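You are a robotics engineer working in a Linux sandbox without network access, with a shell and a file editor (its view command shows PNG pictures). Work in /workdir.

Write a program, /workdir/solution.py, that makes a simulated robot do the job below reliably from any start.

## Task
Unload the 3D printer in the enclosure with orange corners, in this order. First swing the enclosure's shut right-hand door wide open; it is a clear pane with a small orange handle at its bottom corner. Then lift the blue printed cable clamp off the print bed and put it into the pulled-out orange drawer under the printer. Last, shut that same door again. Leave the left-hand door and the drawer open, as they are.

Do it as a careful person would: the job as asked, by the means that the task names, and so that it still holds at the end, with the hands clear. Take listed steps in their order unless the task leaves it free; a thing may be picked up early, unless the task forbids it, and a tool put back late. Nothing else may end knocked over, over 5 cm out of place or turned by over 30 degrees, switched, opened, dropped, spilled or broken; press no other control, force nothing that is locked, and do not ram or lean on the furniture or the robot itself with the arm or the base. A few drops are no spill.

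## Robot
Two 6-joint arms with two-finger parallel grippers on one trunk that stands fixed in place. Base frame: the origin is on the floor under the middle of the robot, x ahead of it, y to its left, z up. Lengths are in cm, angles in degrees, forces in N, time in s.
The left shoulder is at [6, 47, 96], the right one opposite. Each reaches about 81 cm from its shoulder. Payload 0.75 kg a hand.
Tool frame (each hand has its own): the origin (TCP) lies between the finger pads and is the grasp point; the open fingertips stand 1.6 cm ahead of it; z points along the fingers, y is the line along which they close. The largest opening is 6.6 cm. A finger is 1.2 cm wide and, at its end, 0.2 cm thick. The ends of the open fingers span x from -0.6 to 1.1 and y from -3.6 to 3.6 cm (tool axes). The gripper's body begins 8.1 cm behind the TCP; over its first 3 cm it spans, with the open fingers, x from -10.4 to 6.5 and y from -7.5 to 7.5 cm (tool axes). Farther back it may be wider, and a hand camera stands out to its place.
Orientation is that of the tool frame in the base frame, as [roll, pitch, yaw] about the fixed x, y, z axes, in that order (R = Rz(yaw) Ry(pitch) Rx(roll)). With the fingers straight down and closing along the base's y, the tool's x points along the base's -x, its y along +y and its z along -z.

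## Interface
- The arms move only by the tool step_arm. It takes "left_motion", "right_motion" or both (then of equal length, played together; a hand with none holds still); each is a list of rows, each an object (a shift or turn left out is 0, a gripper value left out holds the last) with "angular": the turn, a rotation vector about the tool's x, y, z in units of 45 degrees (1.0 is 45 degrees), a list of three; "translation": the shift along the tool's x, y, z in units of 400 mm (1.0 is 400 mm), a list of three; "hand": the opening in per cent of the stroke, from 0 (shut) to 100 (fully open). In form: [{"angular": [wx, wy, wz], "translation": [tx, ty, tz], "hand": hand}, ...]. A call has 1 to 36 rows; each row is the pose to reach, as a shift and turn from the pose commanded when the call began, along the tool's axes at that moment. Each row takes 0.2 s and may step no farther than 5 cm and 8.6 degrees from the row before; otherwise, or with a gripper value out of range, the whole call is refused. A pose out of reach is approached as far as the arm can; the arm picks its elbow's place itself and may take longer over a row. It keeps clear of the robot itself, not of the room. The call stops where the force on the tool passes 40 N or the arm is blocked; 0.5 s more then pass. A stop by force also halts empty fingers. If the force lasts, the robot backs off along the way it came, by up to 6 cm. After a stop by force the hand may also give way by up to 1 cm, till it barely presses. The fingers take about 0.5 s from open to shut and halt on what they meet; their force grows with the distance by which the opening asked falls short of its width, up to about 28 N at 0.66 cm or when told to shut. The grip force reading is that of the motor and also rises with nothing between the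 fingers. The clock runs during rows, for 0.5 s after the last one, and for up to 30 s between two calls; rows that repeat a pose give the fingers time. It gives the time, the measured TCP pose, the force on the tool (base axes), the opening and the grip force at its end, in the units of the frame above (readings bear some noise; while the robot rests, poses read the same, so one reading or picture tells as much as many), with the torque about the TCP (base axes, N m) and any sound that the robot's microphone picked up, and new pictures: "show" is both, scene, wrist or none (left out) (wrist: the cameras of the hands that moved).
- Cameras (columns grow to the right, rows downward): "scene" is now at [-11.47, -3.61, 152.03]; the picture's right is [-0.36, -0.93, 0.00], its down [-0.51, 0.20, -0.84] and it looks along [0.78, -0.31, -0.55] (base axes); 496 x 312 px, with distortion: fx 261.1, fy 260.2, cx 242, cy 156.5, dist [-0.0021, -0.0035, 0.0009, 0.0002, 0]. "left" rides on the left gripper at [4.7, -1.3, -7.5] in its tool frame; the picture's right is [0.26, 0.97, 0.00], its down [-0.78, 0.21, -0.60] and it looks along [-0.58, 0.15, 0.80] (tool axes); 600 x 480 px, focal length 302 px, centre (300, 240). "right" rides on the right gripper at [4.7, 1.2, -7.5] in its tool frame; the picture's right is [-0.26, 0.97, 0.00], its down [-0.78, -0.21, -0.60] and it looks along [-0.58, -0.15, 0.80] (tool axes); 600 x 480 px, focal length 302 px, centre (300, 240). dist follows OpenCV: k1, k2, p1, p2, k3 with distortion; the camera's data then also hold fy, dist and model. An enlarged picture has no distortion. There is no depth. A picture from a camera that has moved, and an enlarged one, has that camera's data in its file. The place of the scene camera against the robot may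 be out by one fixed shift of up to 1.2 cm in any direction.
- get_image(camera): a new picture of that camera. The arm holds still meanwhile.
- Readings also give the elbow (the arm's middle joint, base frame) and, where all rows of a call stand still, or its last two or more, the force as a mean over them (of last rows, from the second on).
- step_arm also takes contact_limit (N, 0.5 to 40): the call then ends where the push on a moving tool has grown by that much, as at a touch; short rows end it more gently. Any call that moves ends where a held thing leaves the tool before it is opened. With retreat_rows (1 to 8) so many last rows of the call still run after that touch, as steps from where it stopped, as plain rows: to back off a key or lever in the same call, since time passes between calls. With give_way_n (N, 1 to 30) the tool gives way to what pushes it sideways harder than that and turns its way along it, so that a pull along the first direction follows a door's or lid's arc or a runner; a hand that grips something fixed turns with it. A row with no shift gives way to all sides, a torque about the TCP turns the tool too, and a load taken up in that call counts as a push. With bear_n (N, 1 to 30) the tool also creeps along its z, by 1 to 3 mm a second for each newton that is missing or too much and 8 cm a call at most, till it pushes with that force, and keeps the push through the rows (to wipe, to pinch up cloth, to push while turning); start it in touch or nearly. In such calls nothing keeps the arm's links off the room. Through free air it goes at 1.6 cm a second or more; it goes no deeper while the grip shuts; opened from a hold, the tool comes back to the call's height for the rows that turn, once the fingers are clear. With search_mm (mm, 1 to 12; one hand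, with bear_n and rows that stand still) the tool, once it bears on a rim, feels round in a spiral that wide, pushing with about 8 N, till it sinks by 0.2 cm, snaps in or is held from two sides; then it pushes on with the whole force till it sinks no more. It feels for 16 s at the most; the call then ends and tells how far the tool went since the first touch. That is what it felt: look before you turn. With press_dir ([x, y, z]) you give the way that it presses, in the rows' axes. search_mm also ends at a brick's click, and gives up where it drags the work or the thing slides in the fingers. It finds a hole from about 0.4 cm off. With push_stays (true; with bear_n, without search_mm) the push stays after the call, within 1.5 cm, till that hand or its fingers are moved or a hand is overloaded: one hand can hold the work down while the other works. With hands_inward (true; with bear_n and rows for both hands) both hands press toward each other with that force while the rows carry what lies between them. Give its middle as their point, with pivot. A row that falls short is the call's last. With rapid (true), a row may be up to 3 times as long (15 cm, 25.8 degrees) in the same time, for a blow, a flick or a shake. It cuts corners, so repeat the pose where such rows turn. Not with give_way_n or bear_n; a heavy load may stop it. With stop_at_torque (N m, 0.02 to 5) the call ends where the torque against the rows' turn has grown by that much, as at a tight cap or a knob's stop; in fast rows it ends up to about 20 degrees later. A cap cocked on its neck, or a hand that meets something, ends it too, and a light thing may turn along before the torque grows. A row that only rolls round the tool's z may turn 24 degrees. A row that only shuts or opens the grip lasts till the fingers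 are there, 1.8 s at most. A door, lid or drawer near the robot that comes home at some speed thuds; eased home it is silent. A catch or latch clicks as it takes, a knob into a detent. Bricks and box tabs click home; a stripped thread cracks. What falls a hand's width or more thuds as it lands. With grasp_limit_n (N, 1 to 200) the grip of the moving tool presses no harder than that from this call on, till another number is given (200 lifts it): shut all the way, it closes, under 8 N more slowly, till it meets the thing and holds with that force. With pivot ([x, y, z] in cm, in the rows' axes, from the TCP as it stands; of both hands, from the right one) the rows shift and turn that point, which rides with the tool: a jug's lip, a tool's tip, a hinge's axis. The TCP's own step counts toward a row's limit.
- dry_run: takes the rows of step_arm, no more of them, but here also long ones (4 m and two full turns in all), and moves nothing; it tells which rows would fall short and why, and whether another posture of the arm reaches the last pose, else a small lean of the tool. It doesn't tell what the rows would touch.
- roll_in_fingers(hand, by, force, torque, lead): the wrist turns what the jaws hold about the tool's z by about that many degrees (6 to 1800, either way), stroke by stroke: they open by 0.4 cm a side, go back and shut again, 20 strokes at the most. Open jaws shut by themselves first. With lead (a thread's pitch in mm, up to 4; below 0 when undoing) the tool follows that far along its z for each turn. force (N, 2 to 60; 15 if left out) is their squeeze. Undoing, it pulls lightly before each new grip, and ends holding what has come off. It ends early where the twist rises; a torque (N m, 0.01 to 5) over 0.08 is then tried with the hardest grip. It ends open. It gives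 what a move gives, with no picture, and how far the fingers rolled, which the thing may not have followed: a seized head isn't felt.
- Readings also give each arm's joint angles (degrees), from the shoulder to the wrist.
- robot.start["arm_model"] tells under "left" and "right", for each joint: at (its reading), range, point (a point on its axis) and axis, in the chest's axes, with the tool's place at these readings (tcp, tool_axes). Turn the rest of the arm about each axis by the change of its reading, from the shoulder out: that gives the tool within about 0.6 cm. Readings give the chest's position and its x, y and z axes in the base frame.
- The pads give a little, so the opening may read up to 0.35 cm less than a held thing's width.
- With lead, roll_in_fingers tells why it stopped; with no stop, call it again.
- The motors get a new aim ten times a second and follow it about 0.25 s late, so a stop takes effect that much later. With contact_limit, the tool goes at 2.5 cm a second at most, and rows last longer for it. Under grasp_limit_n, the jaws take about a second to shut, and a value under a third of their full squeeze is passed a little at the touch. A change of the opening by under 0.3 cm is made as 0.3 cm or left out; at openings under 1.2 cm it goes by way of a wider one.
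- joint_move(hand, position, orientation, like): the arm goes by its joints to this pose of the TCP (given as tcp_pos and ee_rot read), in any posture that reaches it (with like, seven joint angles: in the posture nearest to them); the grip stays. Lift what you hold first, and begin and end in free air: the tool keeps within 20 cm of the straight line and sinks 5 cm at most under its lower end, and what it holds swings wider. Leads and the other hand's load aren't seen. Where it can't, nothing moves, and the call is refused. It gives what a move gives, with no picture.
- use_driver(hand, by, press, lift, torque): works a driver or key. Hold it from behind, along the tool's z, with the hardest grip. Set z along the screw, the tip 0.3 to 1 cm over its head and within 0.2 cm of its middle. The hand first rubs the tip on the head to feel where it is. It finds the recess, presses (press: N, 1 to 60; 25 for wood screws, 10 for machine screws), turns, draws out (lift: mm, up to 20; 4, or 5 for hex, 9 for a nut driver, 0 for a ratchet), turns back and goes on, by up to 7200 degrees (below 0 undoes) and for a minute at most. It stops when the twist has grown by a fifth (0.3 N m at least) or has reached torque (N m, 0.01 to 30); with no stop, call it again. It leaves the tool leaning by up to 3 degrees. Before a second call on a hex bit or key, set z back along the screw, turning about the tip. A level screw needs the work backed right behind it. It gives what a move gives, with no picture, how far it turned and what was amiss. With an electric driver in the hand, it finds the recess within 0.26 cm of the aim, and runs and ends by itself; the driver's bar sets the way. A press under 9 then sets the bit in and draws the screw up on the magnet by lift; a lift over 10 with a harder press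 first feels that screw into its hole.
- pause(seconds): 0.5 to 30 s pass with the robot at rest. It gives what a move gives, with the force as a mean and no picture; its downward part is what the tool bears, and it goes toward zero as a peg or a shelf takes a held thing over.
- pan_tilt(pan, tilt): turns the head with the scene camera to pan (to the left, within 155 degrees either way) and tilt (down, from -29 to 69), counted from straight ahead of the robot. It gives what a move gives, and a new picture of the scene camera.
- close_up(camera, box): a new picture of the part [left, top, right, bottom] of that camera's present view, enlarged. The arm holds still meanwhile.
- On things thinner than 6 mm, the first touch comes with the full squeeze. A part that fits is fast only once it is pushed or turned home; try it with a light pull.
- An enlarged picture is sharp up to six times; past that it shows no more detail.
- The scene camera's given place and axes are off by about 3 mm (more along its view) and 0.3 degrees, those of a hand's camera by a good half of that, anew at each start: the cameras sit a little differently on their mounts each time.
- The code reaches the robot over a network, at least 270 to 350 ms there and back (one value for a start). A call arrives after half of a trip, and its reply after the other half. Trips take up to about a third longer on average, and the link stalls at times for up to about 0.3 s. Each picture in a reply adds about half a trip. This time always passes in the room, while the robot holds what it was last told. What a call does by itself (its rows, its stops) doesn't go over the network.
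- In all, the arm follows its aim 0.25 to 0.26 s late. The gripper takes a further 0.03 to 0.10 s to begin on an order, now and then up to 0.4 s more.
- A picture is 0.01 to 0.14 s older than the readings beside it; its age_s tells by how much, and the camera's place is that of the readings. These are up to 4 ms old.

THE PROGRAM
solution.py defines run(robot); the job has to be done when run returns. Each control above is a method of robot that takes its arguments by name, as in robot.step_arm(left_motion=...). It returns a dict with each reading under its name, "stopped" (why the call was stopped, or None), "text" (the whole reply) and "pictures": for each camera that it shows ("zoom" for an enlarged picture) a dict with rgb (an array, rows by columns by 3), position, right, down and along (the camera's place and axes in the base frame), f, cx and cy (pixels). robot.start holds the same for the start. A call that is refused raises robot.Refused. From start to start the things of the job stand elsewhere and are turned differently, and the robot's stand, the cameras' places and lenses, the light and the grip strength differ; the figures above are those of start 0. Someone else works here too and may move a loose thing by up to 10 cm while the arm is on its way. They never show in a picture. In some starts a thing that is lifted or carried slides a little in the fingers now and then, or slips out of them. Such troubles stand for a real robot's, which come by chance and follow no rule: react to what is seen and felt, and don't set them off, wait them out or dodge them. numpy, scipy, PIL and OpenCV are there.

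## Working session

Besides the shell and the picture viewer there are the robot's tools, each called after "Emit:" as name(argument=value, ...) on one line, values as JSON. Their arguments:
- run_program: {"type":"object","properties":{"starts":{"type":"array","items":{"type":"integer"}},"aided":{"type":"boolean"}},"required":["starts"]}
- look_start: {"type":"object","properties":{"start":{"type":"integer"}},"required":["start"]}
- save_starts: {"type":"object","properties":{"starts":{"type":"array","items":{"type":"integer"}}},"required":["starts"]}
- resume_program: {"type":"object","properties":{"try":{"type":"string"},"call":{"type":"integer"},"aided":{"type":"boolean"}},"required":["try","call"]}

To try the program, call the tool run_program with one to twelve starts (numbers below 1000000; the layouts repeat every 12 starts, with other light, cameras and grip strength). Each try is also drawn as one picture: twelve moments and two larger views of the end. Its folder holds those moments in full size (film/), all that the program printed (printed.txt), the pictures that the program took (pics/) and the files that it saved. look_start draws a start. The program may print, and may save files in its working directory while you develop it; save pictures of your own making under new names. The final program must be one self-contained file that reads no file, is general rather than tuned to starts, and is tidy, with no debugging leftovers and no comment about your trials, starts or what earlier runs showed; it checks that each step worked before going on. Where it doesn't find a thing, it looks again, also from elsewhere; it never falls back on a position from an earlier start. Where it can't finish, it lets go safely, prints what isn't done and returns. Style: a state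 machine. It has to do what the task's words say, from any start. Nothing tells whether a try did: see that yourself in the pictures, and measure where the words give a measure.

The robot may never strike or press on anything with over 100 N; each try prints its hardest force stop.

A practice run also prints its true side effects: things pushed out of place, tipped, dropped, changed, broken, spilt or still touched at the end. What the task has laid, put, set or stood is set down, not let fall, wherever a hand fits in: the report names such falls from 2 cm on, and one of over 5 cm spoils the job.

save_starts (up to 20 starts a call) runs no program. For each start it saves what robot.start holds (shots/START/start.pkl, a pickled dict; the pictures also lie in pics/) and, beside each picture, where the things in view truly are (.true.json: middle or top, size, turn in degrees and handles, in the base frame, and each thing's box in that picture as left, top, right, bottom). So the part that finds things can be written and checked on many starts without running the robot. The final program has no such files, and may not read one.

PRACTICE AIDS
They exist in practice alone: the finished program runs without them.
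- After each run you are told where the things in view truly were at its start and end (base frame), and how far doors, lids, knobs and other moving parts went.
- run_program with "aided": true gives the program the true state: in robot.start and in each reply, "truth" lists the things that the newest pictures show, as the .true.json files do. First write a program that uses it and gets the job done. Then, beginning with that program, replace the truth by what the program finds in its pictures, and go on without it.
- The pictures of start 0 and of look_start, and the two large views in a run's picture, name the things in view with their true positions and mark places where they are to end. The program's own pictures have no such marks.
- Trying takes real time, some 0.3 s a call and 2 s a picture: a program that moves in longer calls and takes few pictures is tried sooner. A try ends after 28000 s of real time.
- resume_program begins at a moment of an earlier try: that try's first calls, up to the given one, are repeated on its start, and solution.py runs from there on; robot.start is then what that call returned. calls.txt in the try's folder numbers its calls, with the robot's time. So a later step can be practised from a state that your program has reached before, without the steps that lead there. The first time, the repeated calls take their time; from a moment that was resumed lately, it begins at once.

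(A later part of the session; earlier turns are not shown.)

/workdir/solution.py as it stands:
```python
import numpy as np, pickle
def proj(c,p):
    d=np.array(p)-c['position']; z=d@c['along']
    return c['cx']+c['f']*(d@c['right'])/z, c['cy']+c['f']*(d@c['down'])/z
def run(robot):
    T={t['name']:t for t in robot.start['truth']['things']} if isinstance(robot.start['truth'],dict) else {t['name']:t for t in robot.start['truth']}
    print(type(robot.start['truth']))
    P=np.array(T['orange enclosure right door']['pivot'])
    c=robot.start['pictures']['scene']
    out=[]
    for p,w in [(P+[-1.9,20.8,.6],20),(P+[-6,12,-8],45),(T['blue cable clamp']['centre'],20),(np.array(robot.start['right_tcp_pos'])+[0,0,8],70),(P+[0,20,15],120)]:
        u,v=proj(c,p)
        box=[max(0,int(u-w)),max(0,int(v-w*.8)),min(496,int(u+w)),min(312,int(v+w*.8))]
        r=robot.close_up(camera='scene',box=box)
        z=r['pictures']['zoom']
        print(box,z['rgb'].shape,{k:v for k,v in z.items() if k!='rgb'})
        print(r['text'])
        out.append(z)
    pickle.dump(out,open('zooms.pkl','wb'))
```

View /workdir/tmp/a.png

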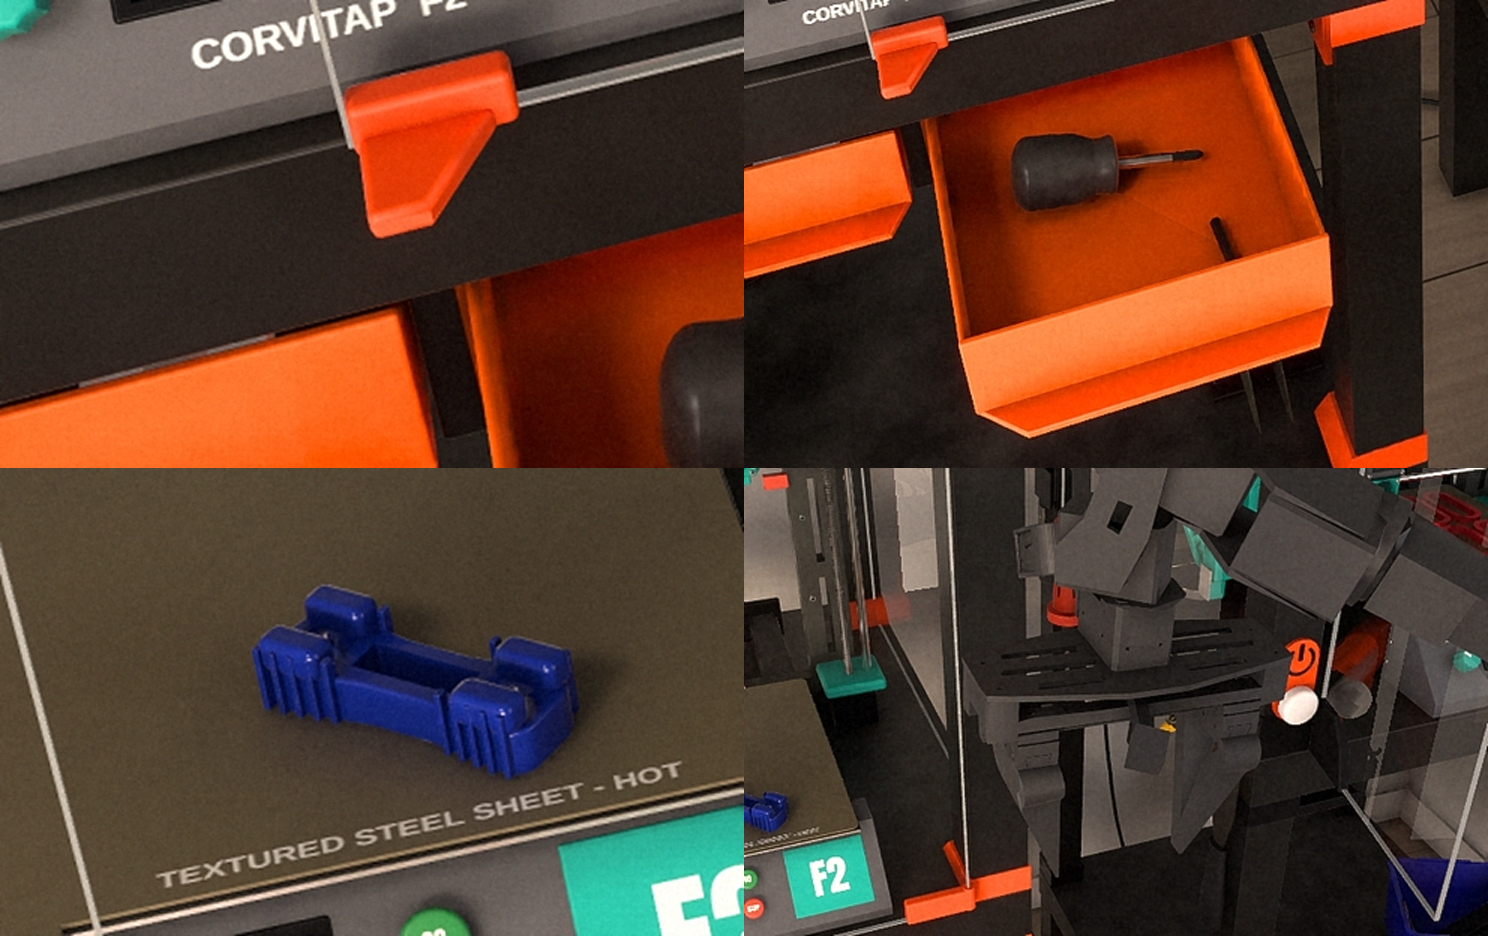

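```bash
mkdir -p /workdir/dev; cd /workdir; cat > dev/lib.py <<'E'
import numpy as np, pickle, cv2
from scipy.spatial.transform import Rotation as Rot
np.set_printoptions(precision=2,suppress=True,linewidth=160)
A=lambda *a:np.array(a,float)
def Rz(d): return Rot.from_euler('z',d,degrees=True).as_matrix()
def Ry(d): return Rot.from_euler('y',d,degrees=True).as_matrix()
def Rx(d): return Rot.from_euler('x',d,degrees=True).as_matrix()
def rpy(R): return Rot.from_matrix(R).as_euler('xyz',degrees=True)
def from_rpy(e): return Rot.from_euler('xyz',e,degrees=True).as_matrix()
def rv(R): return np.degrees(Rot.from_matrix(R).as_rotvec())
def from_rv(v): return Rot.from_rotvec(np.radians(v)).as_matrix()
def aim(heading,dip,roll=0): return Rz(heading)@Ry(90+dip)@Rz(roll)
SH={'left':A(6,47,96),'right':A(6,-47,96)}
LO=A(-175,-104,2,-175,-105,-175); HI=A(175,70,178,175,126,175)
def ik(hand,p,R,flip=False):
    w=p-19.97*R[:,2]-SH[hand]
    a1=np.arctan2(w[1],w[0]); r=np.hypot(w[0],w[1]); d=np.hypot(r,w[2])
    L1=np.hypot(5.955,30); o=np.arctan2(5.955,30); L2=30.
    c=(d*d-L1*L1-L2*L2)/(2*L1*L2)
    if abs(c)>1: return None
    e=np.arccos(c); up=np.arctan2(r,w[2])-np.arctan2(L2*np.sin(e),L1+L2*np.cos(e))
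    a2=up-o; a3=e+o
    M=(Rz(np.degrees(a1))@Ry(np.degrees(a2+a3))).T@R
    a5=np.arccos(np.clip(M[2,2],-1,1)); a4=np.arctan2(M[1,2],M[0,2]); a6=np.arctan2(M[2,1],-M[2,0])
    q=np.degrees([a1,a2,a3,a4,a5,a6])
    if flip: q[3]=(q[3]+360)%360-180; q[4]*=-1; q[5]=(q[5]+360)%360-180
    return q
def like(hand,q):
    s=-1 if hand=='left' else 1
    return [s*q[0],q[1],0,q[2],s*q[3],q[4],s*q[5]]
def proj(c,p):
    d=np.asarray(p)-c['position']; z=d@c['along']
    return np.stack([c['cx']+c['f']*(d@c['right'])/z, c['cy']+c.get('fy',c['f'])*(d@c['down'])/z],-1)
def ray(c,u,v):
    d=c['along']+c['right']*(u-c['cx'])/c['f']+c['down']*(v-c['cy'])/c.get('fy',c['f'])
    return d/np.linalg.norm(d)
class Arm:
    def __init__(s,robot,hand):
        s.robot=robot; s.h=hand; s.take(robot.start); s.cp,s.cR=s.p.copy(),s.R.copy()
    def take(s,r):
        s.r=r; s.p=np.array(r[s.h+'_tcp_pos']); s.R=from_rpy(r[s.h+'_ee_rot']); s.F=np.array(r[s.h+'_wrist_force']); s.w=r[s.h+'_grip_width']; s.q=np.array(r[s.h+'_joint angles'])
    def log(s,tag=''):
        print(f"{tag} t={s.r['t']:.1f} p={s.p} off={s.p-s.cp} rot_off={rv(s.R@s.cR.T)} F={s.F} w={s.w} g={s.r[s.h+'_gripper_force']} q={s.q} stop={s.r['stopped']}")
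    def jm(s,p,R,flip=False):
        q=ik(s.h,p,R,flip)
        r=s.robot.joint_move(hand=s.h,position=list(map(float,p)),orientation=list(map(float,rpy(R))),like=list(map(float,like(s.h,q))))
        s.cp,s.cR=np.array(p,float),R; s.take(r); s.log('jm'); return r
    def path(s,poses,hand=None,step=3.,turn=7.,hold=0,**kw):
        pts=[]; p0,R0=s.cp,s.cR
        for p,R in poses:
            v=rv(R0.T@R); n=max(1,int(np.ceil(max(np.linalg.norm(p-p0)/step,np.linalg.norm(v)/turn))))
            pts+=[(p0+(p-p0)*k/n,R0@from_rv(v*k/n)) for k in range(1,n+1)]; p0,R0=p,R
        pts+=[pts[-1]]*hold
        while pts:
            ch,pts=pts[:36],pts[36:]
            rows=[{'translation':(s.cR.T@(p-s.cp)/40).tolist(),'angular':(rv(s.cR.T@R)/45).tolist()} for p,R in ch]
            if hand is not None:
                for r in rows: r['hand']=hand
            k=dict(kw)
            if pts: k.pop('show',None)
            r=s.robot.step_arm(**{s.h+'_motion':rows},**k)
            s.cp,s.cR=ch[-1]; s.take(r); s.log('mv')
            if r['stopped']: print(r['text']); break
        return r
    def go(s,p,R=None,**kw): return s.path([(np.array(p,float),s.cR if R is None else R)],**kw)
def truth(r): return {t['name']:t for t in r['truth']}
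E
cat > dev/mk.sh <<'E'
#!/bin/bash
cat /workdir/dev/lib.py "$1" > /workdir/solution.py
E
chmod +x dev/mk.sh
cat > dev/e1.py <<'E'
def run(robot):
    P=np.array(truth(robot.start)['orange enclosure right door']['pivot'])
    a=Arm(robot,'right'); out=[]
    def snap(tag):
        r=robot.get_image(camera='right'); c=r['pictures']['right']; c['tag']=tag; c['p']=a.p; c['R']=a.R; c['P']=P; out.append(c)
    H=P+A(-2.5,20.8,.6)
    views=[('a',P+A(-16,18,14),aim(0,60,0)),
           ('b',P+A(-10,20.8,6),aim(0,40,0)),
           ('c',P+A(-6,20.8,2),aim(0,35,0)),
           ('d',P+A(-9,20.8,2),aim(10,20,-45)),
           ('e',P+A(-9,20.8,3),aim(15,15,-90)),
           ('f',P+A(-6,20.8,2.5),aim(15,15,-90)),
           ('g',P+A(-10,20.8,4),aim(15,15,-90)),
           ('h',P+A(-10,20.8,4),aim(15,15,0)),
           ('i',P+A(-9,20.8,3),aim(15,15,90)),
           ('j',P+A(-6,20.8,2.5),aim(15,15,90)),
           ]
    for t,p,R in views:
        print(t,ik('right',p,R))
        a.go(p,R,hold=2); snap(t)
        if t in 'fj':
            c=robot.start['pictures']['scene']; u,v=proj(c,a.p-8*a.R[:,2])
            z=robot.close_up(camera='scene',box=[int(u-70),int(v-50),int(u+70),int(min(312,v+50))])['pictures']['zoom']; z['tag']='z'+t; out.append(z)
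    pickle.dump(out,open('views.pkl','wb'))
E
dev/mk.sh dev/e1.py; cd dev; python3 -c "
from lib import *
print(ik('right',A(27.95,-21.8,116.66),from_rpy([-179.5,-.3,180])), ik('left',A(30.03,46.99,116.36),from_rpy([179.9,-.5,180])))
P=A(49.4,-19.6,93)
for p,R in [(P+A(-16,18,14),aim(0,60,0)),(P+A(-10,20.8,6),aim(0,40,0)),(P+A(-9,20.8,3),aim(15,15,-90)),(P+A(-9,20.8,3),aim(15,15,90)),(P+A(-9,20.8,3),aim(15,15,0))]: print(ik('right',p,R))
"
```

```text
[ 49.    -0.8   70.21  -0.11 111.16  48.96] [ -0.11 -18.88  89.38   0.11 110.    -0.07]
[ 69.01  27.01  54.8  -27.87  86.91  67.74]
[ 69.42  34.72  65.7  -50.87  67.59  84.81]
[ 69.95  32.64  91.6  -97.08  52.83  31.87]
[  69.95   32.64   91.6   -97.08   52.83 -148.13]
[ 69.95  32.64  91.6  -97.08  52.83 121.87]
```

Emit:
run_program(starts=[3], aided=true)

```text
start 3: the program ran to its end; ended at 28 s after 22 calls; force stops 0; side effects: none; picture: runs/004_start3/film.png
truly, at the start (base frame, cm): orange enclosure right door middle [49.4, -8.9, 114.6], turned to 0.0 degrees (shut 0.0, open 130.0); blue cable clamp middle [58.9, -4.6, 100.5], turned -43.0 degrees; orange tool drawer middle [45.3, -7.4, 84.0], slid to 13.0 (shut 0.0, open 16.0); orange enclosure left door middle [39.1, 27.4, 114.6], turned to 105.0 degrees (shut 0.0, open 130.0); orange enclosure power button middle [49.0, 27.7, 97.9], slid to -0.0 (shut 0.0, open 0.3); black enclosure left door middle [44.3, -51.1, 123.0], turned to 99.0 degrees (shut 0.0, open 130.0); hex key middle [41.0, -7.2, 83.3], turned -86.0 degrees; stubby screwdriver middle [47.5, -7.2, 84.7], turned -95.0 degrees; black enclosure power button middle [53.6, -50.0, 102.6], slid to -0.0 (shut 0.0, open 0.3); pink nozzle label middle [56.4, -47.4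, 136.6], turned -90.0 degrees; orange enclosure printer dial middle [52.7, 8.4, 96.9], turned to -50.0 degrees (shut -50.0, open 50.0)
truly, at the end (base frame, cm): orange enclosure right door middle [49.4, -8.9, 114.6], turned to 0.0 degrees (shut 0.0, open 130.0); blue cable clamp middle [58.9, -4.6, 100.5], turned -43.0 degrees; orange tool drawer middle [45.3, -7.4, 84.0], slid to 13.0 (shut 0.0, open 16.0); orange enclosure printer stop key middle [52.1, -3.8, 95.8], slid to -0.0 (shut 0.0, open 0.2); orange enclosure printer start key middle [53.6, -3.8, 97.4], slid to -0.0 (shut 0.0, open 0.2); orange enclosure printer dial middle [52.7, 8.4, 96.9], turned to -50.0 degrees (shut -50.0, open 50.0); stubby screwdriver middle [47.5, -7.2, 84.7], turned -95.0 degrees; orange enclosure left door middle [39.1, 27.4, 114.6], turned to 105.0 degrees (shut 0.0, open 130.0); orange nozzle drawer middle [58.3, 10.5, 84.0], slid to 0.0 (shut 0.0, open 16.0); textured steel sheet middle [65.2, -0.1, 99.5], turned -90.0 degrees; orange enclosure print bed middle [66.0, -0.1, 98.9], slid to -15.0 (shut -15.0, open 5.0); orange enclosure power button middle [49.0, 27.7, 97.9], slid to -0.0 (shut 0.0, open 0.3); orange enclosure print head middle [75.8, -7.8, 125.2], slid to 7.8 (shut -11.0, open 11.0)
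truly, parts that move: orange enclosure right door turns from 0 (shut) to 130 (open) degrees: 0 at the start, 0 to 0 on the way, 0 at the end; orange tool drawer slides from 0 (shut) to 160 (open) mm: 130 at the start, 130 to 130 on the way, 130 at the end; orange enclosure left door turns from 0 (shut) to 130 (open) degrees: 105 at the start, 105 to 105 on the way, 105 at the end; orange enclosure power button slides from 0 (shut) to 3 (open) mm: -0 at the start, -0 to -0 on the way, -0 at the end; black enclosure left door turns from 0 (shut) to 130 (open) degrees: 99 at the start, 99 to 99 on the way, 99 at the end; black enclosure power button slides from 0 (shut) to 3 (open) mm: -0 at the start, -0 to -0 on the way, -0 at the end; orange enclosure printer dial turns from -50 (shut) to 50 (open) degrees: -50 at the start, -50 to -50 on the way, -50 at the end; orange enclosure print bed slides from -150 (shut) to 50 (open) mm: -150 at the start, -150 to -150 on the way, -150 at the end
a [ 69.01  27.01  54.8  -27.87  86.91  67.74]
mv t=2.7 p=[ 33.22  -1.67 107.01] off=[-0.18 -0.07  0.01] rot_off=[-0.17  0.   -0.2 ] F=[-4.  -9.9 -1.5] w=6.6 g=0.0 q=[ 69.2  26.9   0.   54.9 -28.   87.2  68. ] stop=None
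b [ 69.42  34.72  65.7  -50.87  67.59  84.81]
mv t=5.1 p=[39.44  1.23 99.6 ] off=[0.04 0.03 0.6 ] rot_off=[ 0.71 -0.1   0.14] F=[-0.8  3.4  6.3] w=6.6 g=0.1 q=[ 69.3  34.2   0.   65.5 -50.6  67.5  84.5] stop=None
c [ 66.42  40.08  66.71 -58.81  61.35  91.11]
mv t=7.2 p=[43.41  1.09 95.63] off=[ 0.01 -0.11  0.63] rot_off=[ 0.23 -0.1  -0.17] F=[0.9 3.6 7. ] w=6.6 g=0.1 q=[ 66.4  39.4   0.   66.7 -58.6  61.7  90.7] stop=None
d [ 70.49  34.67  86.33 -86.17  55.05  69.48]
mv t=10.4 p=[40.51  1.19 93.14] off=[ 0.11 -0.01 -1.86] rot_off=[-1.76  0.64 -0.42] F=[ 5.9 19.7 -7.2] w=6.6 g=0.1 q=[ 70.4  36.9   0.   85.7 -85.8  55.4  69.1] stop=None
e [ 69.95  32.64  91.6  -97.08  52.83  31.87]
mv t=13.5 p=[40.34  1.28 94.15] off=[-0.06  0.08 -1.85] rot_off=[-1.29  0.59 -0.11] F=[ 4.9 16.  -7.4] w=6.6 g=0.0 q=[ 70.1  34.7   0.   91.3 -97.1  53.1  32.2] stop=None
f [ 66.52  34.94  88.46 -98.63  49.89  31.29]
mv t=15.5 p=[43.27  1.12 95.62] off=[-0.13 -0.08  0.12] rot_off=[-0.03  0.1  -0.3 ] F=[ -8.3 -14.6   1.9] w=6.6 g=0.1 q=[ 66.7  34.7   0.   88.5 -98.1  50.2  30.9] stop=None
g [ 71.13  31.06  92.21 -95.62  53.7   30.52]
mv t=18.0 p=[39.6   1.5  95.23] off=[ 0.2   0.3  -1.77] rot_off=[-1.56  0.41 -0.01] F=[ 7.3 17.  -7.8] w=6.6 g=0.1 q=[ 71.   33.4   0.   91.3 -95.6  53.7  30.3] stop=None
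h [ 71.13  31.06  92.21 -95.62  53.7  120.52]
mv t=22.3 p=[39.51  1.2  95.34] off=[ 0.11  0.   -1.66] rot_off=[-2.01  0.39  0.04] F=[ 3.2 10.4 -5.9] w=6.6 g=0.1 q=[ 71.   32.9   0.   92.1 -95.7  53.7 120. ] stop=None
i [  69.95   32.64   91.6   -97.08   52.83 -148.13]
mv t=25.4 p=[39.93  1.2  95.47] off=[-0.47  0.   -0.53] rot_off=[-34.08  -7.98   9.26] F=[-3.7 -6.4 -4. ] w=6.6 g=0.0 q=[ 70.5  32.8   0.   91.7 -95.6  53.1 175.1] stop=None
j [  66.52   34.94   88.46  -98.63   49.89 -148.71]
mv t=27.4 p=[42.92  1.53 96.49] off=[-0.48  0.33  0.99] rot_off=[-32.53  -8.07   8.83] F=[ -8.5 -14.1   2.2] w=6.6 g=0.1 q=[ 67.2  34.    0.   87.5 -95.8  50.2 173.6] stop=None
```

```bash
cd /workdir; cat > dev/sheet.py <<'E'
import sys,pickle,cv2,numpy as np
def sheet(ims,cols,out,size=(600,480),tags=None):
    T=[]
    for i,im in enumerate(ims):
        t=np.zeros((size[1],size[0],3),np.uint8); s=min(size[0]/im.shape[1],size[1]/im.shape[0])
        r=cv2.resize(im,None,fx=s,fy=s,interpolation=cv2.INTER_AREA if s<1 else cv2.INTER_CUBIC)[:size[1],:size[0]]; t[:r.shape[0],:r.shape[1]]=r
        cv2.putText(t,str(tags[i] if tags else i),(5,20),0,0.6,(0,255,255),2); T.append(t)
    while len(T)%cols: T.append(np.zeros_like(T[0]))
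    cv2.imwrite(out,np.vstack([np.hstack(T[i:i+cols]) for i in range(0,len(T),cols)]))
if __name__=='__main__':
    v=pickle.load(open(sys.argv[1],'rb'))
    if len(sys.argv)>2: v=[v[int(i)] for i in sys.argv[2].split(',')]
    sheet([c['rgb'][:,:,::-1] for c in v],3,'/workdir/tmp/a.png',tags=[c.get('tag','') for c in v])
E
python3 dev/sheet.py runs/004_start3/views.pkl 0,1,2,3,4,5,6,8,10
```

```text
(no output)
```

View /workdir/tmp/a.png

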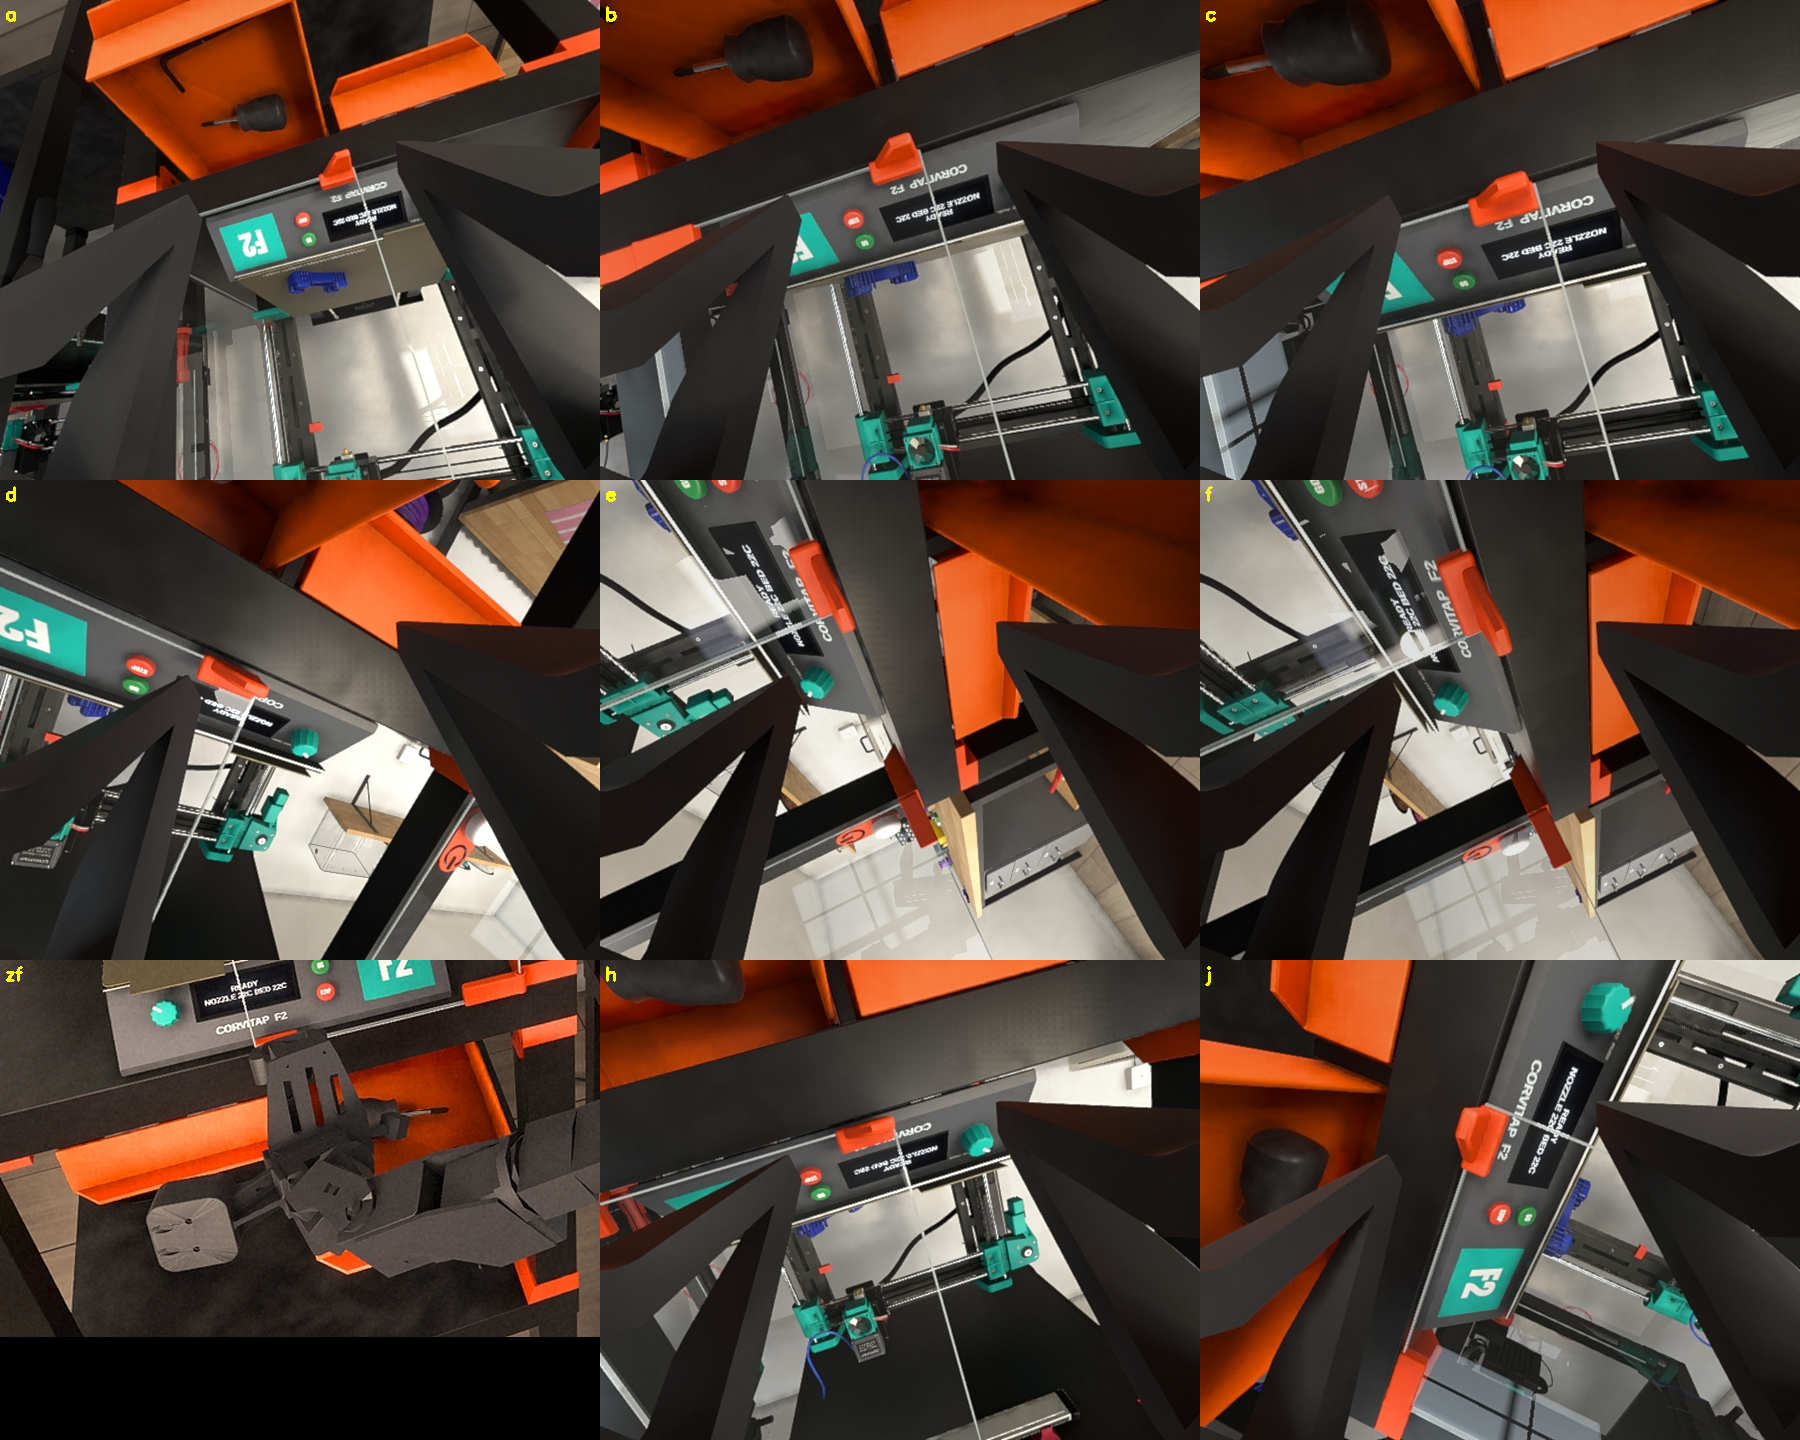

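```bash
cd /workdir; cat > dev/e2.py <<'E'
def run(robot):
    P=np.array(truth(robot.start)['orange enclosure right door']['pivot'])
    a=Arm(robot,'left'); out=[]
    def snap(tag):
        r=robot.get_image(camera='left'); c=r['pictures']['left']; c['tag']=tag; c['p']=a.p; c['R']=a.R; c['P']=P; c['q']=a.q; out.append(c)
    a.go(A(20,50,116),aim(0,90),hold=1)
    c=robot.get_image(camera='scene')['pictures']['scene']; c['tag']='s'; c['P']=P; out.append(c)
    for t,p,w in [('z1',A(0,20,0),50),('z2',A(-3,10,-4),45),('z3',A(0,22,20),130),('z4',A(0,21,1),32),('z5',A(-8,45,0),55),('z6',A(10,12,35),60)]:
        u,v=proj(c,P+p)
        z=robot.close_up(camera='scene',box=[max(0,int(u-w)),max(0,int(v-w*.63)),int(u+w),int(min(312,v+w*.63))])['pictures']['zoom']; z['tag']=t; z['P']=P; out.append(z)
    views=[('a',P+A(-18,26,14),aim(0,70,0)),
           ('b',P+A(-15,22,8),aim(-10,70,0)),
           ('c',P+A(-10,16,4),aim(0,80,0)),
           ('d',P+A(-12,28,8),aim(-30,50,0)),
           ('e',P+A(-6,21,3),aim(-15,45,0)),
           ('f',P+A(-6,23,4),aim(-15,30,90)),
           ('g',P+A(-6,21,2.5),aim(-15,15,90)),
           ('h',P+A(-6,24,5),aim(-20,25,90)),
           ('i',P+A(-10,28,16),aim(-10,35,0)),
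           ('j',P+A(2,33,16),aim(-10,45,0)),
           ('k',P+A(4,33,18),aim(-10,35,90)),
           ('l',P+A(2,33,16),aim(-10,45,0)),
           ('m',P+A(-14,28,16),aim(-10,45,0)),
           ('n',P+A(-14,10,14),aim(-10,60,0)),
           ]
    for t,p,R in views:
        print(t,ik('left',p,R))
        a.go(p,R,hold=2); snap(t)
    pickle.dump(out,open('views.pkl','wb'))
E
dev/mk.sh dev/e2.py
```

```text
(no output)
```

Emit:
run_program(starts=[1], aided=true)

```text
start 1: the program ran to its end; ended at 50 s after 36 calls; force stops 0; side effects: none; picture: runs/005_start1/film.png
truly, at the start (base frame, cm): orange enclosure right door middle [49.4, 21.1, 114.6], turned to 0.0 degrees (shut 0.0, open 130.0); blue cable clamp middle [63.2, 23.1, 100.5], turned -140.0 degrees; orange tool drawer middle [45.3, 22.6, 84.0], slid to 13.0 (shut 0.0, open 16.0); black enclosure right door middle [54.0, -57.0, 123.0], turned to 0.0 degrees (shut 0.0, open 130.0); orange enclosure left door middle [39.1, 57.4, 114.6], turned to 105.0 degrees (shut 0.0, open 130.0); black enclosure left door middle [44.3, -21.1, 123.0], turned to 99.0 degrees (shut 0.0, open 130.0); black enclosure printer stop key middle [56.3, -52.0, 100.3], slid to -0.0 (shut 0.0, open 0.2); black enclosure printer dial middle [56.9, -39.8, 101.4], turned to -50.0 degrees (shut -50.0, open 50.0); black enclosure printer start key middle [57.8, -52.0, 101.9], slid to -0.0 (shut 0.0, open 0.2); orange enclosure printer stop key middle [52.1, 26.2, 95.8], slid to -0.0 (shut 0.0, open 0.2); orange enclosure printer dial middle [52.7, 38.4, 96.9], turned to -50.0 degrees (shut -50.0, open 50.0); orange enclosure printer start key middle [53.6, 26.2, 97.4], slid to -0.0 (shut 0.0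, open 0.2); hex key middle [41.0, 22.8, 83.3], turned -86.0 degrees; black enclosure power button middle [53.6, -20.0, 102.6], slid to -0.0 (shut 0.0, open 0.3); stubby screwdriver middle [47.5, 22.8, 84.7], turned -95.0 degrees; orange enclosure power button middle [49.0, 57.7, 97.9], slid to -0.0 (shut 0.0, open 0.3)
truly, at the end (base frame, cm): orange enclosure right door middle [49.4, 21.1, 114.6], turned to 0.0 degrees (shut 0.0, open 130.0); blue cable clamp middle [63.2, 23.1, 100.5], turned -140.0 degrees; orange tool drawer middle [45.3, 22.6, 84.0], slid to 13.0 (shut 0.0, open 16.0); orange enclosure printer stop key middle [52.1, 26.2, 95.8], slid to -0.0 (shut 0.0, open 0.2); orange enclosure printer start key middle [53.6, 26.2, 97.4], slid to -0.0 (shut 0.0, open 0.2); hex key middle [41.0, 22.8, 83.3], turned -86.0 degrees; stubby screwdriver middle [47.5, 22.8, 84.7], turned -95.0 degrees; black enclosure right door middle [54.0, -57.0, 123.0], turned to 0.0 degrees (shut 0.0, open 130.0); orange enclosure printer dial middle [52.7, 38.4, 96.9], turned to -50.0 degrees (shut -50.0, open 50.0); black enclosure left door middle [44.3, -21.1, 123.0], turned to 99.0 degrees (shut 0.0, open 130.0); black enclosure printer stop key middle [56.3, -52.0, 100.3], slid to -0.0 (shut 0.0, open 0.2); black enclosure printer dial middle [56.9, -39.8, 101.4], turned to -50.0 degrees (shut -50.0, open 50.0); black enclosure printer start key middle [57.8, -52.0, 101.9], slid to -0.0 (shut 0.0, open 0.2); textured steel sheet middle [65.2, 29.9, 99.5], turned -90.0 degrees; orange enclosure print bed middle [66.0, 29.9, 98.9], slid to -15.0 (shut -15.0, open 5.0); black enclosure power button middle [53.6, -20.0, 102.6], slid to -0.0 (shut 0.0, open 0.3)
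truly, parts that move: orange enclosure right door turns from 0 (shut) to 130 (open) degrees: 0 at the start, 0 to 0 on the way, 0 at the end; orange tool drawer slides from 0 (shut) to 160 (open) mm: 130 at the start, 130 to 130 on the way, 130 at the end; black enclosure right door turns from 0 (shut) to 130 (open) degrees: 0 at the start, 0 to 0 on the way, 0 at the end; orange enclosure left door turns from 0 (shut) to 130 (open) degrees: 105 at the start, 105 to 105 on the way, 105 at the end; black enclosure left door turns from 0 (shut) to 130 (open) degrees: 99 at the start, 99 to 99 on the way, 99 at the end; black enclosure printer stop key slides from 0 (shut) to 2 (open) mm: -0 at the start, -0 to -0 on the way, -0 at the end; black enclosure printer dial turns from -50 (shut) to 50 (open) degrees: -50 at the start, -50 to -50 on the way, -50 at the end; black enclosure printer start key slides from 0 (shut) to 2 (open) mm: -0 at the start, -0 to -0 on the way, -0 at the end
34.4   2.8   0.  104.7  -6.3  64.4  36.7] stop=None
d [ -6.14 -26.7  134.52 -25.32  37.44  39.31]
mv t=16.2 p=[ 37.56  38.3  100.74] off=[ 0.16 -0.1  -0.26] rot_off=[-0.25  0.95 -0.07] F=[13.2 -3.7  2.4] w=6.6 g=0.1 q=[  6.1 -25.8   0.  134.1  25.6  38.  -39.4] stop=None
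e [-26.69  -8.43 131.63  33.99  14.85 -41.42]
mv t=18.7 p=[43.1  31.83 95.91] off=[-0.3   0.43 -0.09] rot_off=[0.24 0.35 0.14] F=[-10.6   8.2   0.5] w=6.6 g=0.0 q=[ 26.3  -9.1   0.  132.3 -32.7  15.2  39.9] stop=None
f [-23.79 -11.41 142.2  143.77  12.94 -58.89]
mv t=23.0 p=[43.53 33.14 96.58] off=[ 0.13 -0.26 -0.42] rot_off=[-0.25  1.    0.2 ] F=[12.6 -9.  -5. ] w=6.6 g=0.0 q=[  24.1  -10.4    0.   141.6 -141.9   12.6   57.8] stop=None
g [-29.48  -0.69 148.54 159.74  44.21 -79.  ]
mv t=25.4 p=[43.56 31.38 96.  ] off=[ 0.16 -0.02  0.5 ] rot_off=[-0.22 -0.46  0.3 ] F=[ 2.9 -0.9  8.8] w=6.6 g=0.0 q=[  29.6   -1.2    0.   148.2 -159.    43.9   78.5] stop=None
h [ -17.45  -12.85  145.   -172.2    17.28  -96.38]
mv t=27.1 p=[43.01 33.63 96.47] off=[-0.39 -0.77 -1.53] rot_off=[ 0.02 -0.54  1.  ] F=[ -1.3  -0.9 -12.8] w=6.6 g=0.2 q=[  20.6  -10.1    0.   146.7 -175.8   22.3   86.6] stop=None
i [-18.42 -33.36 130.79  14.5   28.64 -17.64]
mv t=31.7 p=[ 38.84  37.55 107.39] off=[-0.56 -0.85 -1.61] rot_off=[ 0.05 -0.41  0.96] F=[ 2.5 -1.1 -9.8] w=6.6 g=0.1 q=[ 22.6 -33.3   0.  134.1 -25.4  26.9  30.5] stop=None
j [ -2.09  -8.02 104.56  -8.88  39.07  12.53]
mv t=34.4 p=[ 50.53  42.91 108.53] off=[-0.87 -0.49 -0.47] rot_off=[-0.74 -1.5   1.  ] F=[-14.2  -2.   -7.7] w=6.6 g=0.0 q=[  3.2 -10.2   0.  108.5   7.7  35.5  -9.9] stop=None
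k [ -1.39  -8.27 106.1  -15.    28.29 108.24]
mv t=38.8 p=[ 52.68  42.9  110.93] off=[-0.72 -0.5  -0.07] rot_off=[-0.88 -1.68  1.31] F=[ 4.5 -2.2  7.2] w=6.6 g=0.1 q=[   2.8  -10.1    0.   109.2   12.6   24.9 -104.3] stop=None
l [ -2.09  -8.02 104.56  -8.88  39.07  12.53]
mv t=43.1 p=[ 50.59  42.87 108.56] off=[-0.81 -0.53 -0.44] rot_off=[-0.5  -1.74  1.08] F=[-6.1 -1.2 -3.8] w=6.6 g=0.1 q=[  3.4 -10.1   0.  108.4   7.2  35.3  -9.5] stop=None
m [-21.64 -37.06 127.84  11.56  45.4  -16.46]
mv t=46.0 p=[ 35.1   37.61 108.15] off=[-0.3  -0.79 -0.85] rot_off=[-0.56 -1.73  1.41] F=[12.2 -2.1  5.3] w=6.6 g=0.0 q=[ 25.9 -37.6   0.  130.6 -18.3  43.   25.8] stop=None
n [-51.8   -7.99 102.28  21.74  64.12 -47.62]
mv t=49.1 p=[ 35.2   19.85 106.33] off=[-0.2  -0.55 -0.67] rot_off=[-0.12 -1.8   1.5 ] F=[-7.5 12.5 -8.3] w=6.6 g=0.2 q=[ 53.8  -7.5   0.  103.7 -25.   62.7  52.6] stop=None
```

```bash
cd /workdir; python3 dev/sheet.py runs/005_start1/views.pkl 1,2,3,5,7,9,10,17,20
```

```text
(no output)
```

View /workdir/tmp/a.png

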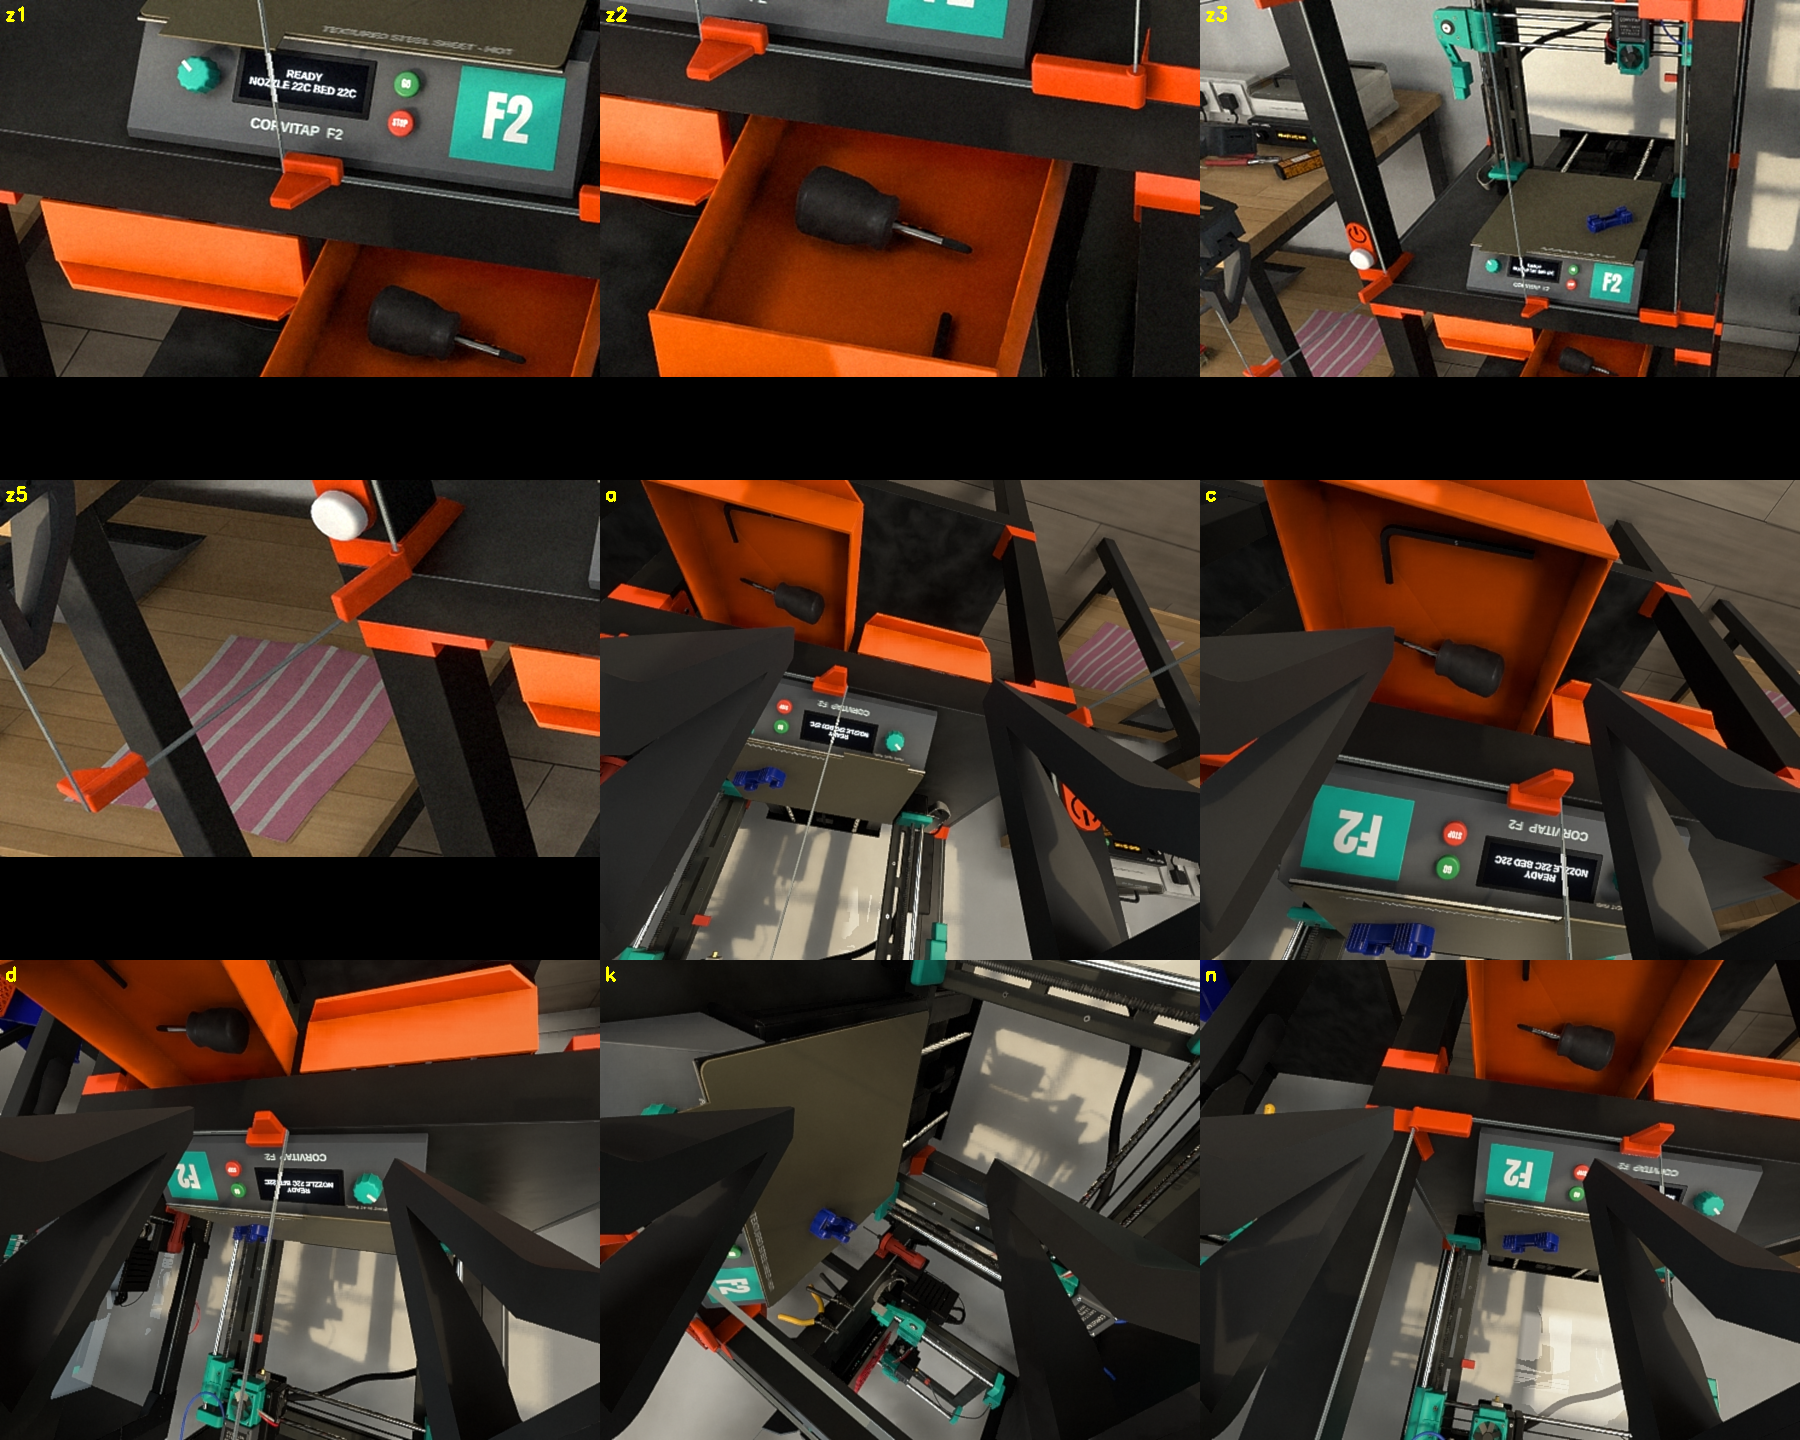

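```bash
cd /workdir/dev; cat > g0.py <<'E'
from lib import *
from scipy.optimize import least_squares
V=pickle.load(open('../runs/005_start1/views.pkl','rb')); V={v['tag']:v for v in V}
P=V['s']['P']; k=496/600
def hit(c,u,v,n,d,sh):
    r=ray(c,u*k,v*k); o=c['position']-P+sh; return o+r*(d-n@o)/(n@r)
c=V['z1']
def res(sh):
    cc=dict(c); cc['position']=c['position']+sh
    return np.r_[(proj(cc,P+np.array([[2.6,15.8,2.9],[4.1,15.8,4.6],[3.1,28,4.1]]))-np.array([[400,123],[406,83],[197,73]])*k).ravel(),sh*.5]
sh=least_squares(res,np.zeros(3)).x; print(sh,res(sh))
n=A(-1,0,1); X=A(1,0,0); Z=A(0,0,1)
print('label',[hit(c,u,v,n,-.2,sh) for u,v in [(463,66),(561,77),(555,170),(449,157)]])
print('panel',[hit(c,u,v,n,-.2,sh) for u,v in [(128,113),(578,178),(238,50),(376,62),(367,118),(233,101)]])
print('bed',[hit(c,u,v,Z,6.5,sh) for u,v in [(142,14),(566,66),(170,42)]])
c=V['z2']
print('handle block front top/bot',[hit(c,u-600,v,X,-.5,sh) for u,v in [(702,24),(762,31),(760,57)]])
print('tab top',[hit(c,u-600,v,Z,.9,sh) for u,v in [(702,36),(752,42),(712,70),(687,67)]])
print('hinge',[hit(c,u-600,v,X,-.5,sh) for u,v in [(1034,64),(1033,95),(1140,108),(1143,80)]])
print('drawer',[hit(c,u-600,v,X,-12.1,sh) for u,v in [(650,312),(1020,372)]],[hit(c,u-600,v,Z,-5.3,sh) for u,v in [(650,312),(1020,372),(757,116),(1068,160)]])
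print('table edge',[hit(c,u-600,v,X,.6,sh) for u,v in [(640,38),(620,97),(1140,172),(1135,218)]])
c=V['z1']
print('left drawer',[hit(c,u,v,X,.9,sh) for u,v in [(42,201),(303,236),(308,285),(60,260)]],[hit(c,u,v,Z,-10,sh) for u,v in [(73,288),(293,320)]])
c=V['z3']
print('z3',[hit(c,u-1200,v,X,.6,sh) for u,v in [(1675,351),(1710,364),(1720,318),(1720,334),(1690,0),(1720,20),(1637,17)]])
print('bed',[hit(c,u-1200,v,Z,6.5,sh) for u,v in [(1528,169),(1660,181)]])
E
python3 g0.py; cd ..; python3 - <<'E'
import pickle,cv2,numpy as np
V=pickle.load(open('runs/005_start1/views.pkl','rb')); V={v['tag']:v for v in V}
W=pickle.load(open('runs/004_start3/views.pkl','rb')); W={v['tag']:v for v in W}
def show(c,pts):
    print([tuple(int(x) for x in c['rgb'][v-1:v+2,u-1:u+2].reshape(-1,3).mean(0)) for u,v in pts])
show(V['c'],[(340,310),(200,200),(120,380),(247,388),(255,354),(190,455),(150,440),(500,100),(300,300)])
show(W['c'],[(305,200),(220,50),(190,300),(263,282),(250,258),(280,322)])
E
```

```text
[-0.98  0.71  0.02] [ 0.11 -0.22  0.01 -0.25 -0.14  0.49 -0.49  0.36  0.01]
label [array([ 5.44, 12.81,  5.24]), array([5.5 , 7.16, 5.3 ]), array([1.85, 6.74, 1.65]), array([ 1.79, 12.79,  1.59])]
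panel [array([ 1.79, 32.06,  1.59]), array([1.66, 5.4 , 1.46]), array([ 4.93, 26.15,  4.73]), array([ 5.16, 17.87,  4.96]), array([ 2.88, 17.85,  2.68]), array([ 2.84, 25.89,  2.64])]
bed [array([ 4.9 , 31.78,  6.5 ]), array([5.02, 6.77, 6.5 ]), array([ 2.69, 29.07,  6.5 ])]
handle block front top/bot [array([-0.5 , 21.63,  1.91]), array([-0.5 , 18.49,  2.  ]), array([-0.5 , 18.76,  0.24])]
tab top [array([-0.29, 21.82,  0.9 ]), array([-0.21, 19.22,  0.9 ]), array([-2.56, 20.45,  0.9 ]), array([-2.6 , 21.73,  0.9 ])]
hinge [array([-0.5 ,  4.78,  2.32]), array([-0.5 ,  4.83,  0.3 ]), array([-0.5 , -0.42,  0.44]), array([-0.5 , -0.5 ,  2.27])]
drawer [array([-12.1 ,  20.72,  -5.79]), array([-12.1 ,   3.04,  -5.59])] [array([-12.48,  20.51,  -5.3 ]), array([-12.33,   2.99,  -5.3 ]), array([ 0.85, 19.91, -5.3 ]), array([ 1.  ,  3.32, -5.3 ])]
table edge [array([ 0.6 , 25.7 , -0.69]), array([ 0.6 , 27.43, -5.14]), array([ 0.6 , -0.44, -4.98]), array([ 0.6 , -0.3 , -8.33])]
left drawer [array([ 0.9 , 38.55, -5.66]), array([ 0.9 , 21.8 , -5.35]), array([ 0.9 , 21.91, -9.41]), array([  0.9 ,  38.38, -10.59])] [array([ -1.68,  36.08, -10.  ]), array([ -1.47,  22.06, -10.  ])]
z3 [array([ 0.6 , -0.23, -5.59]), array([ 0.6 , -5.51, -7.2 ]), array([ 0.6 , -6.28,  2.11]), array([ 0.6 , -6.51, -0.9 ]), array([ 0.6 , -0.08, 44.03]), array([ 0.6 , -3.22, 42.24]), array([ 0.6 ,  5.36, 42.08])]
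bed [array([28.4 , 31.64,  6.5 ]), array([28.92,  7.26,  6.5 ])]
[(166, 43, 1), (111, 30, 0), (12, 104, 89), (230, 233, 210), (239, 201, 190), (5, 12, 50), (59, 54, 44), (84, 73, 60), (19, 18, 15)]
[(206, 60, 19), (83, 23, 0), (86, 154, 140), (186, 191, 171), (217, 124, 110), (112, 109, 104)]
```

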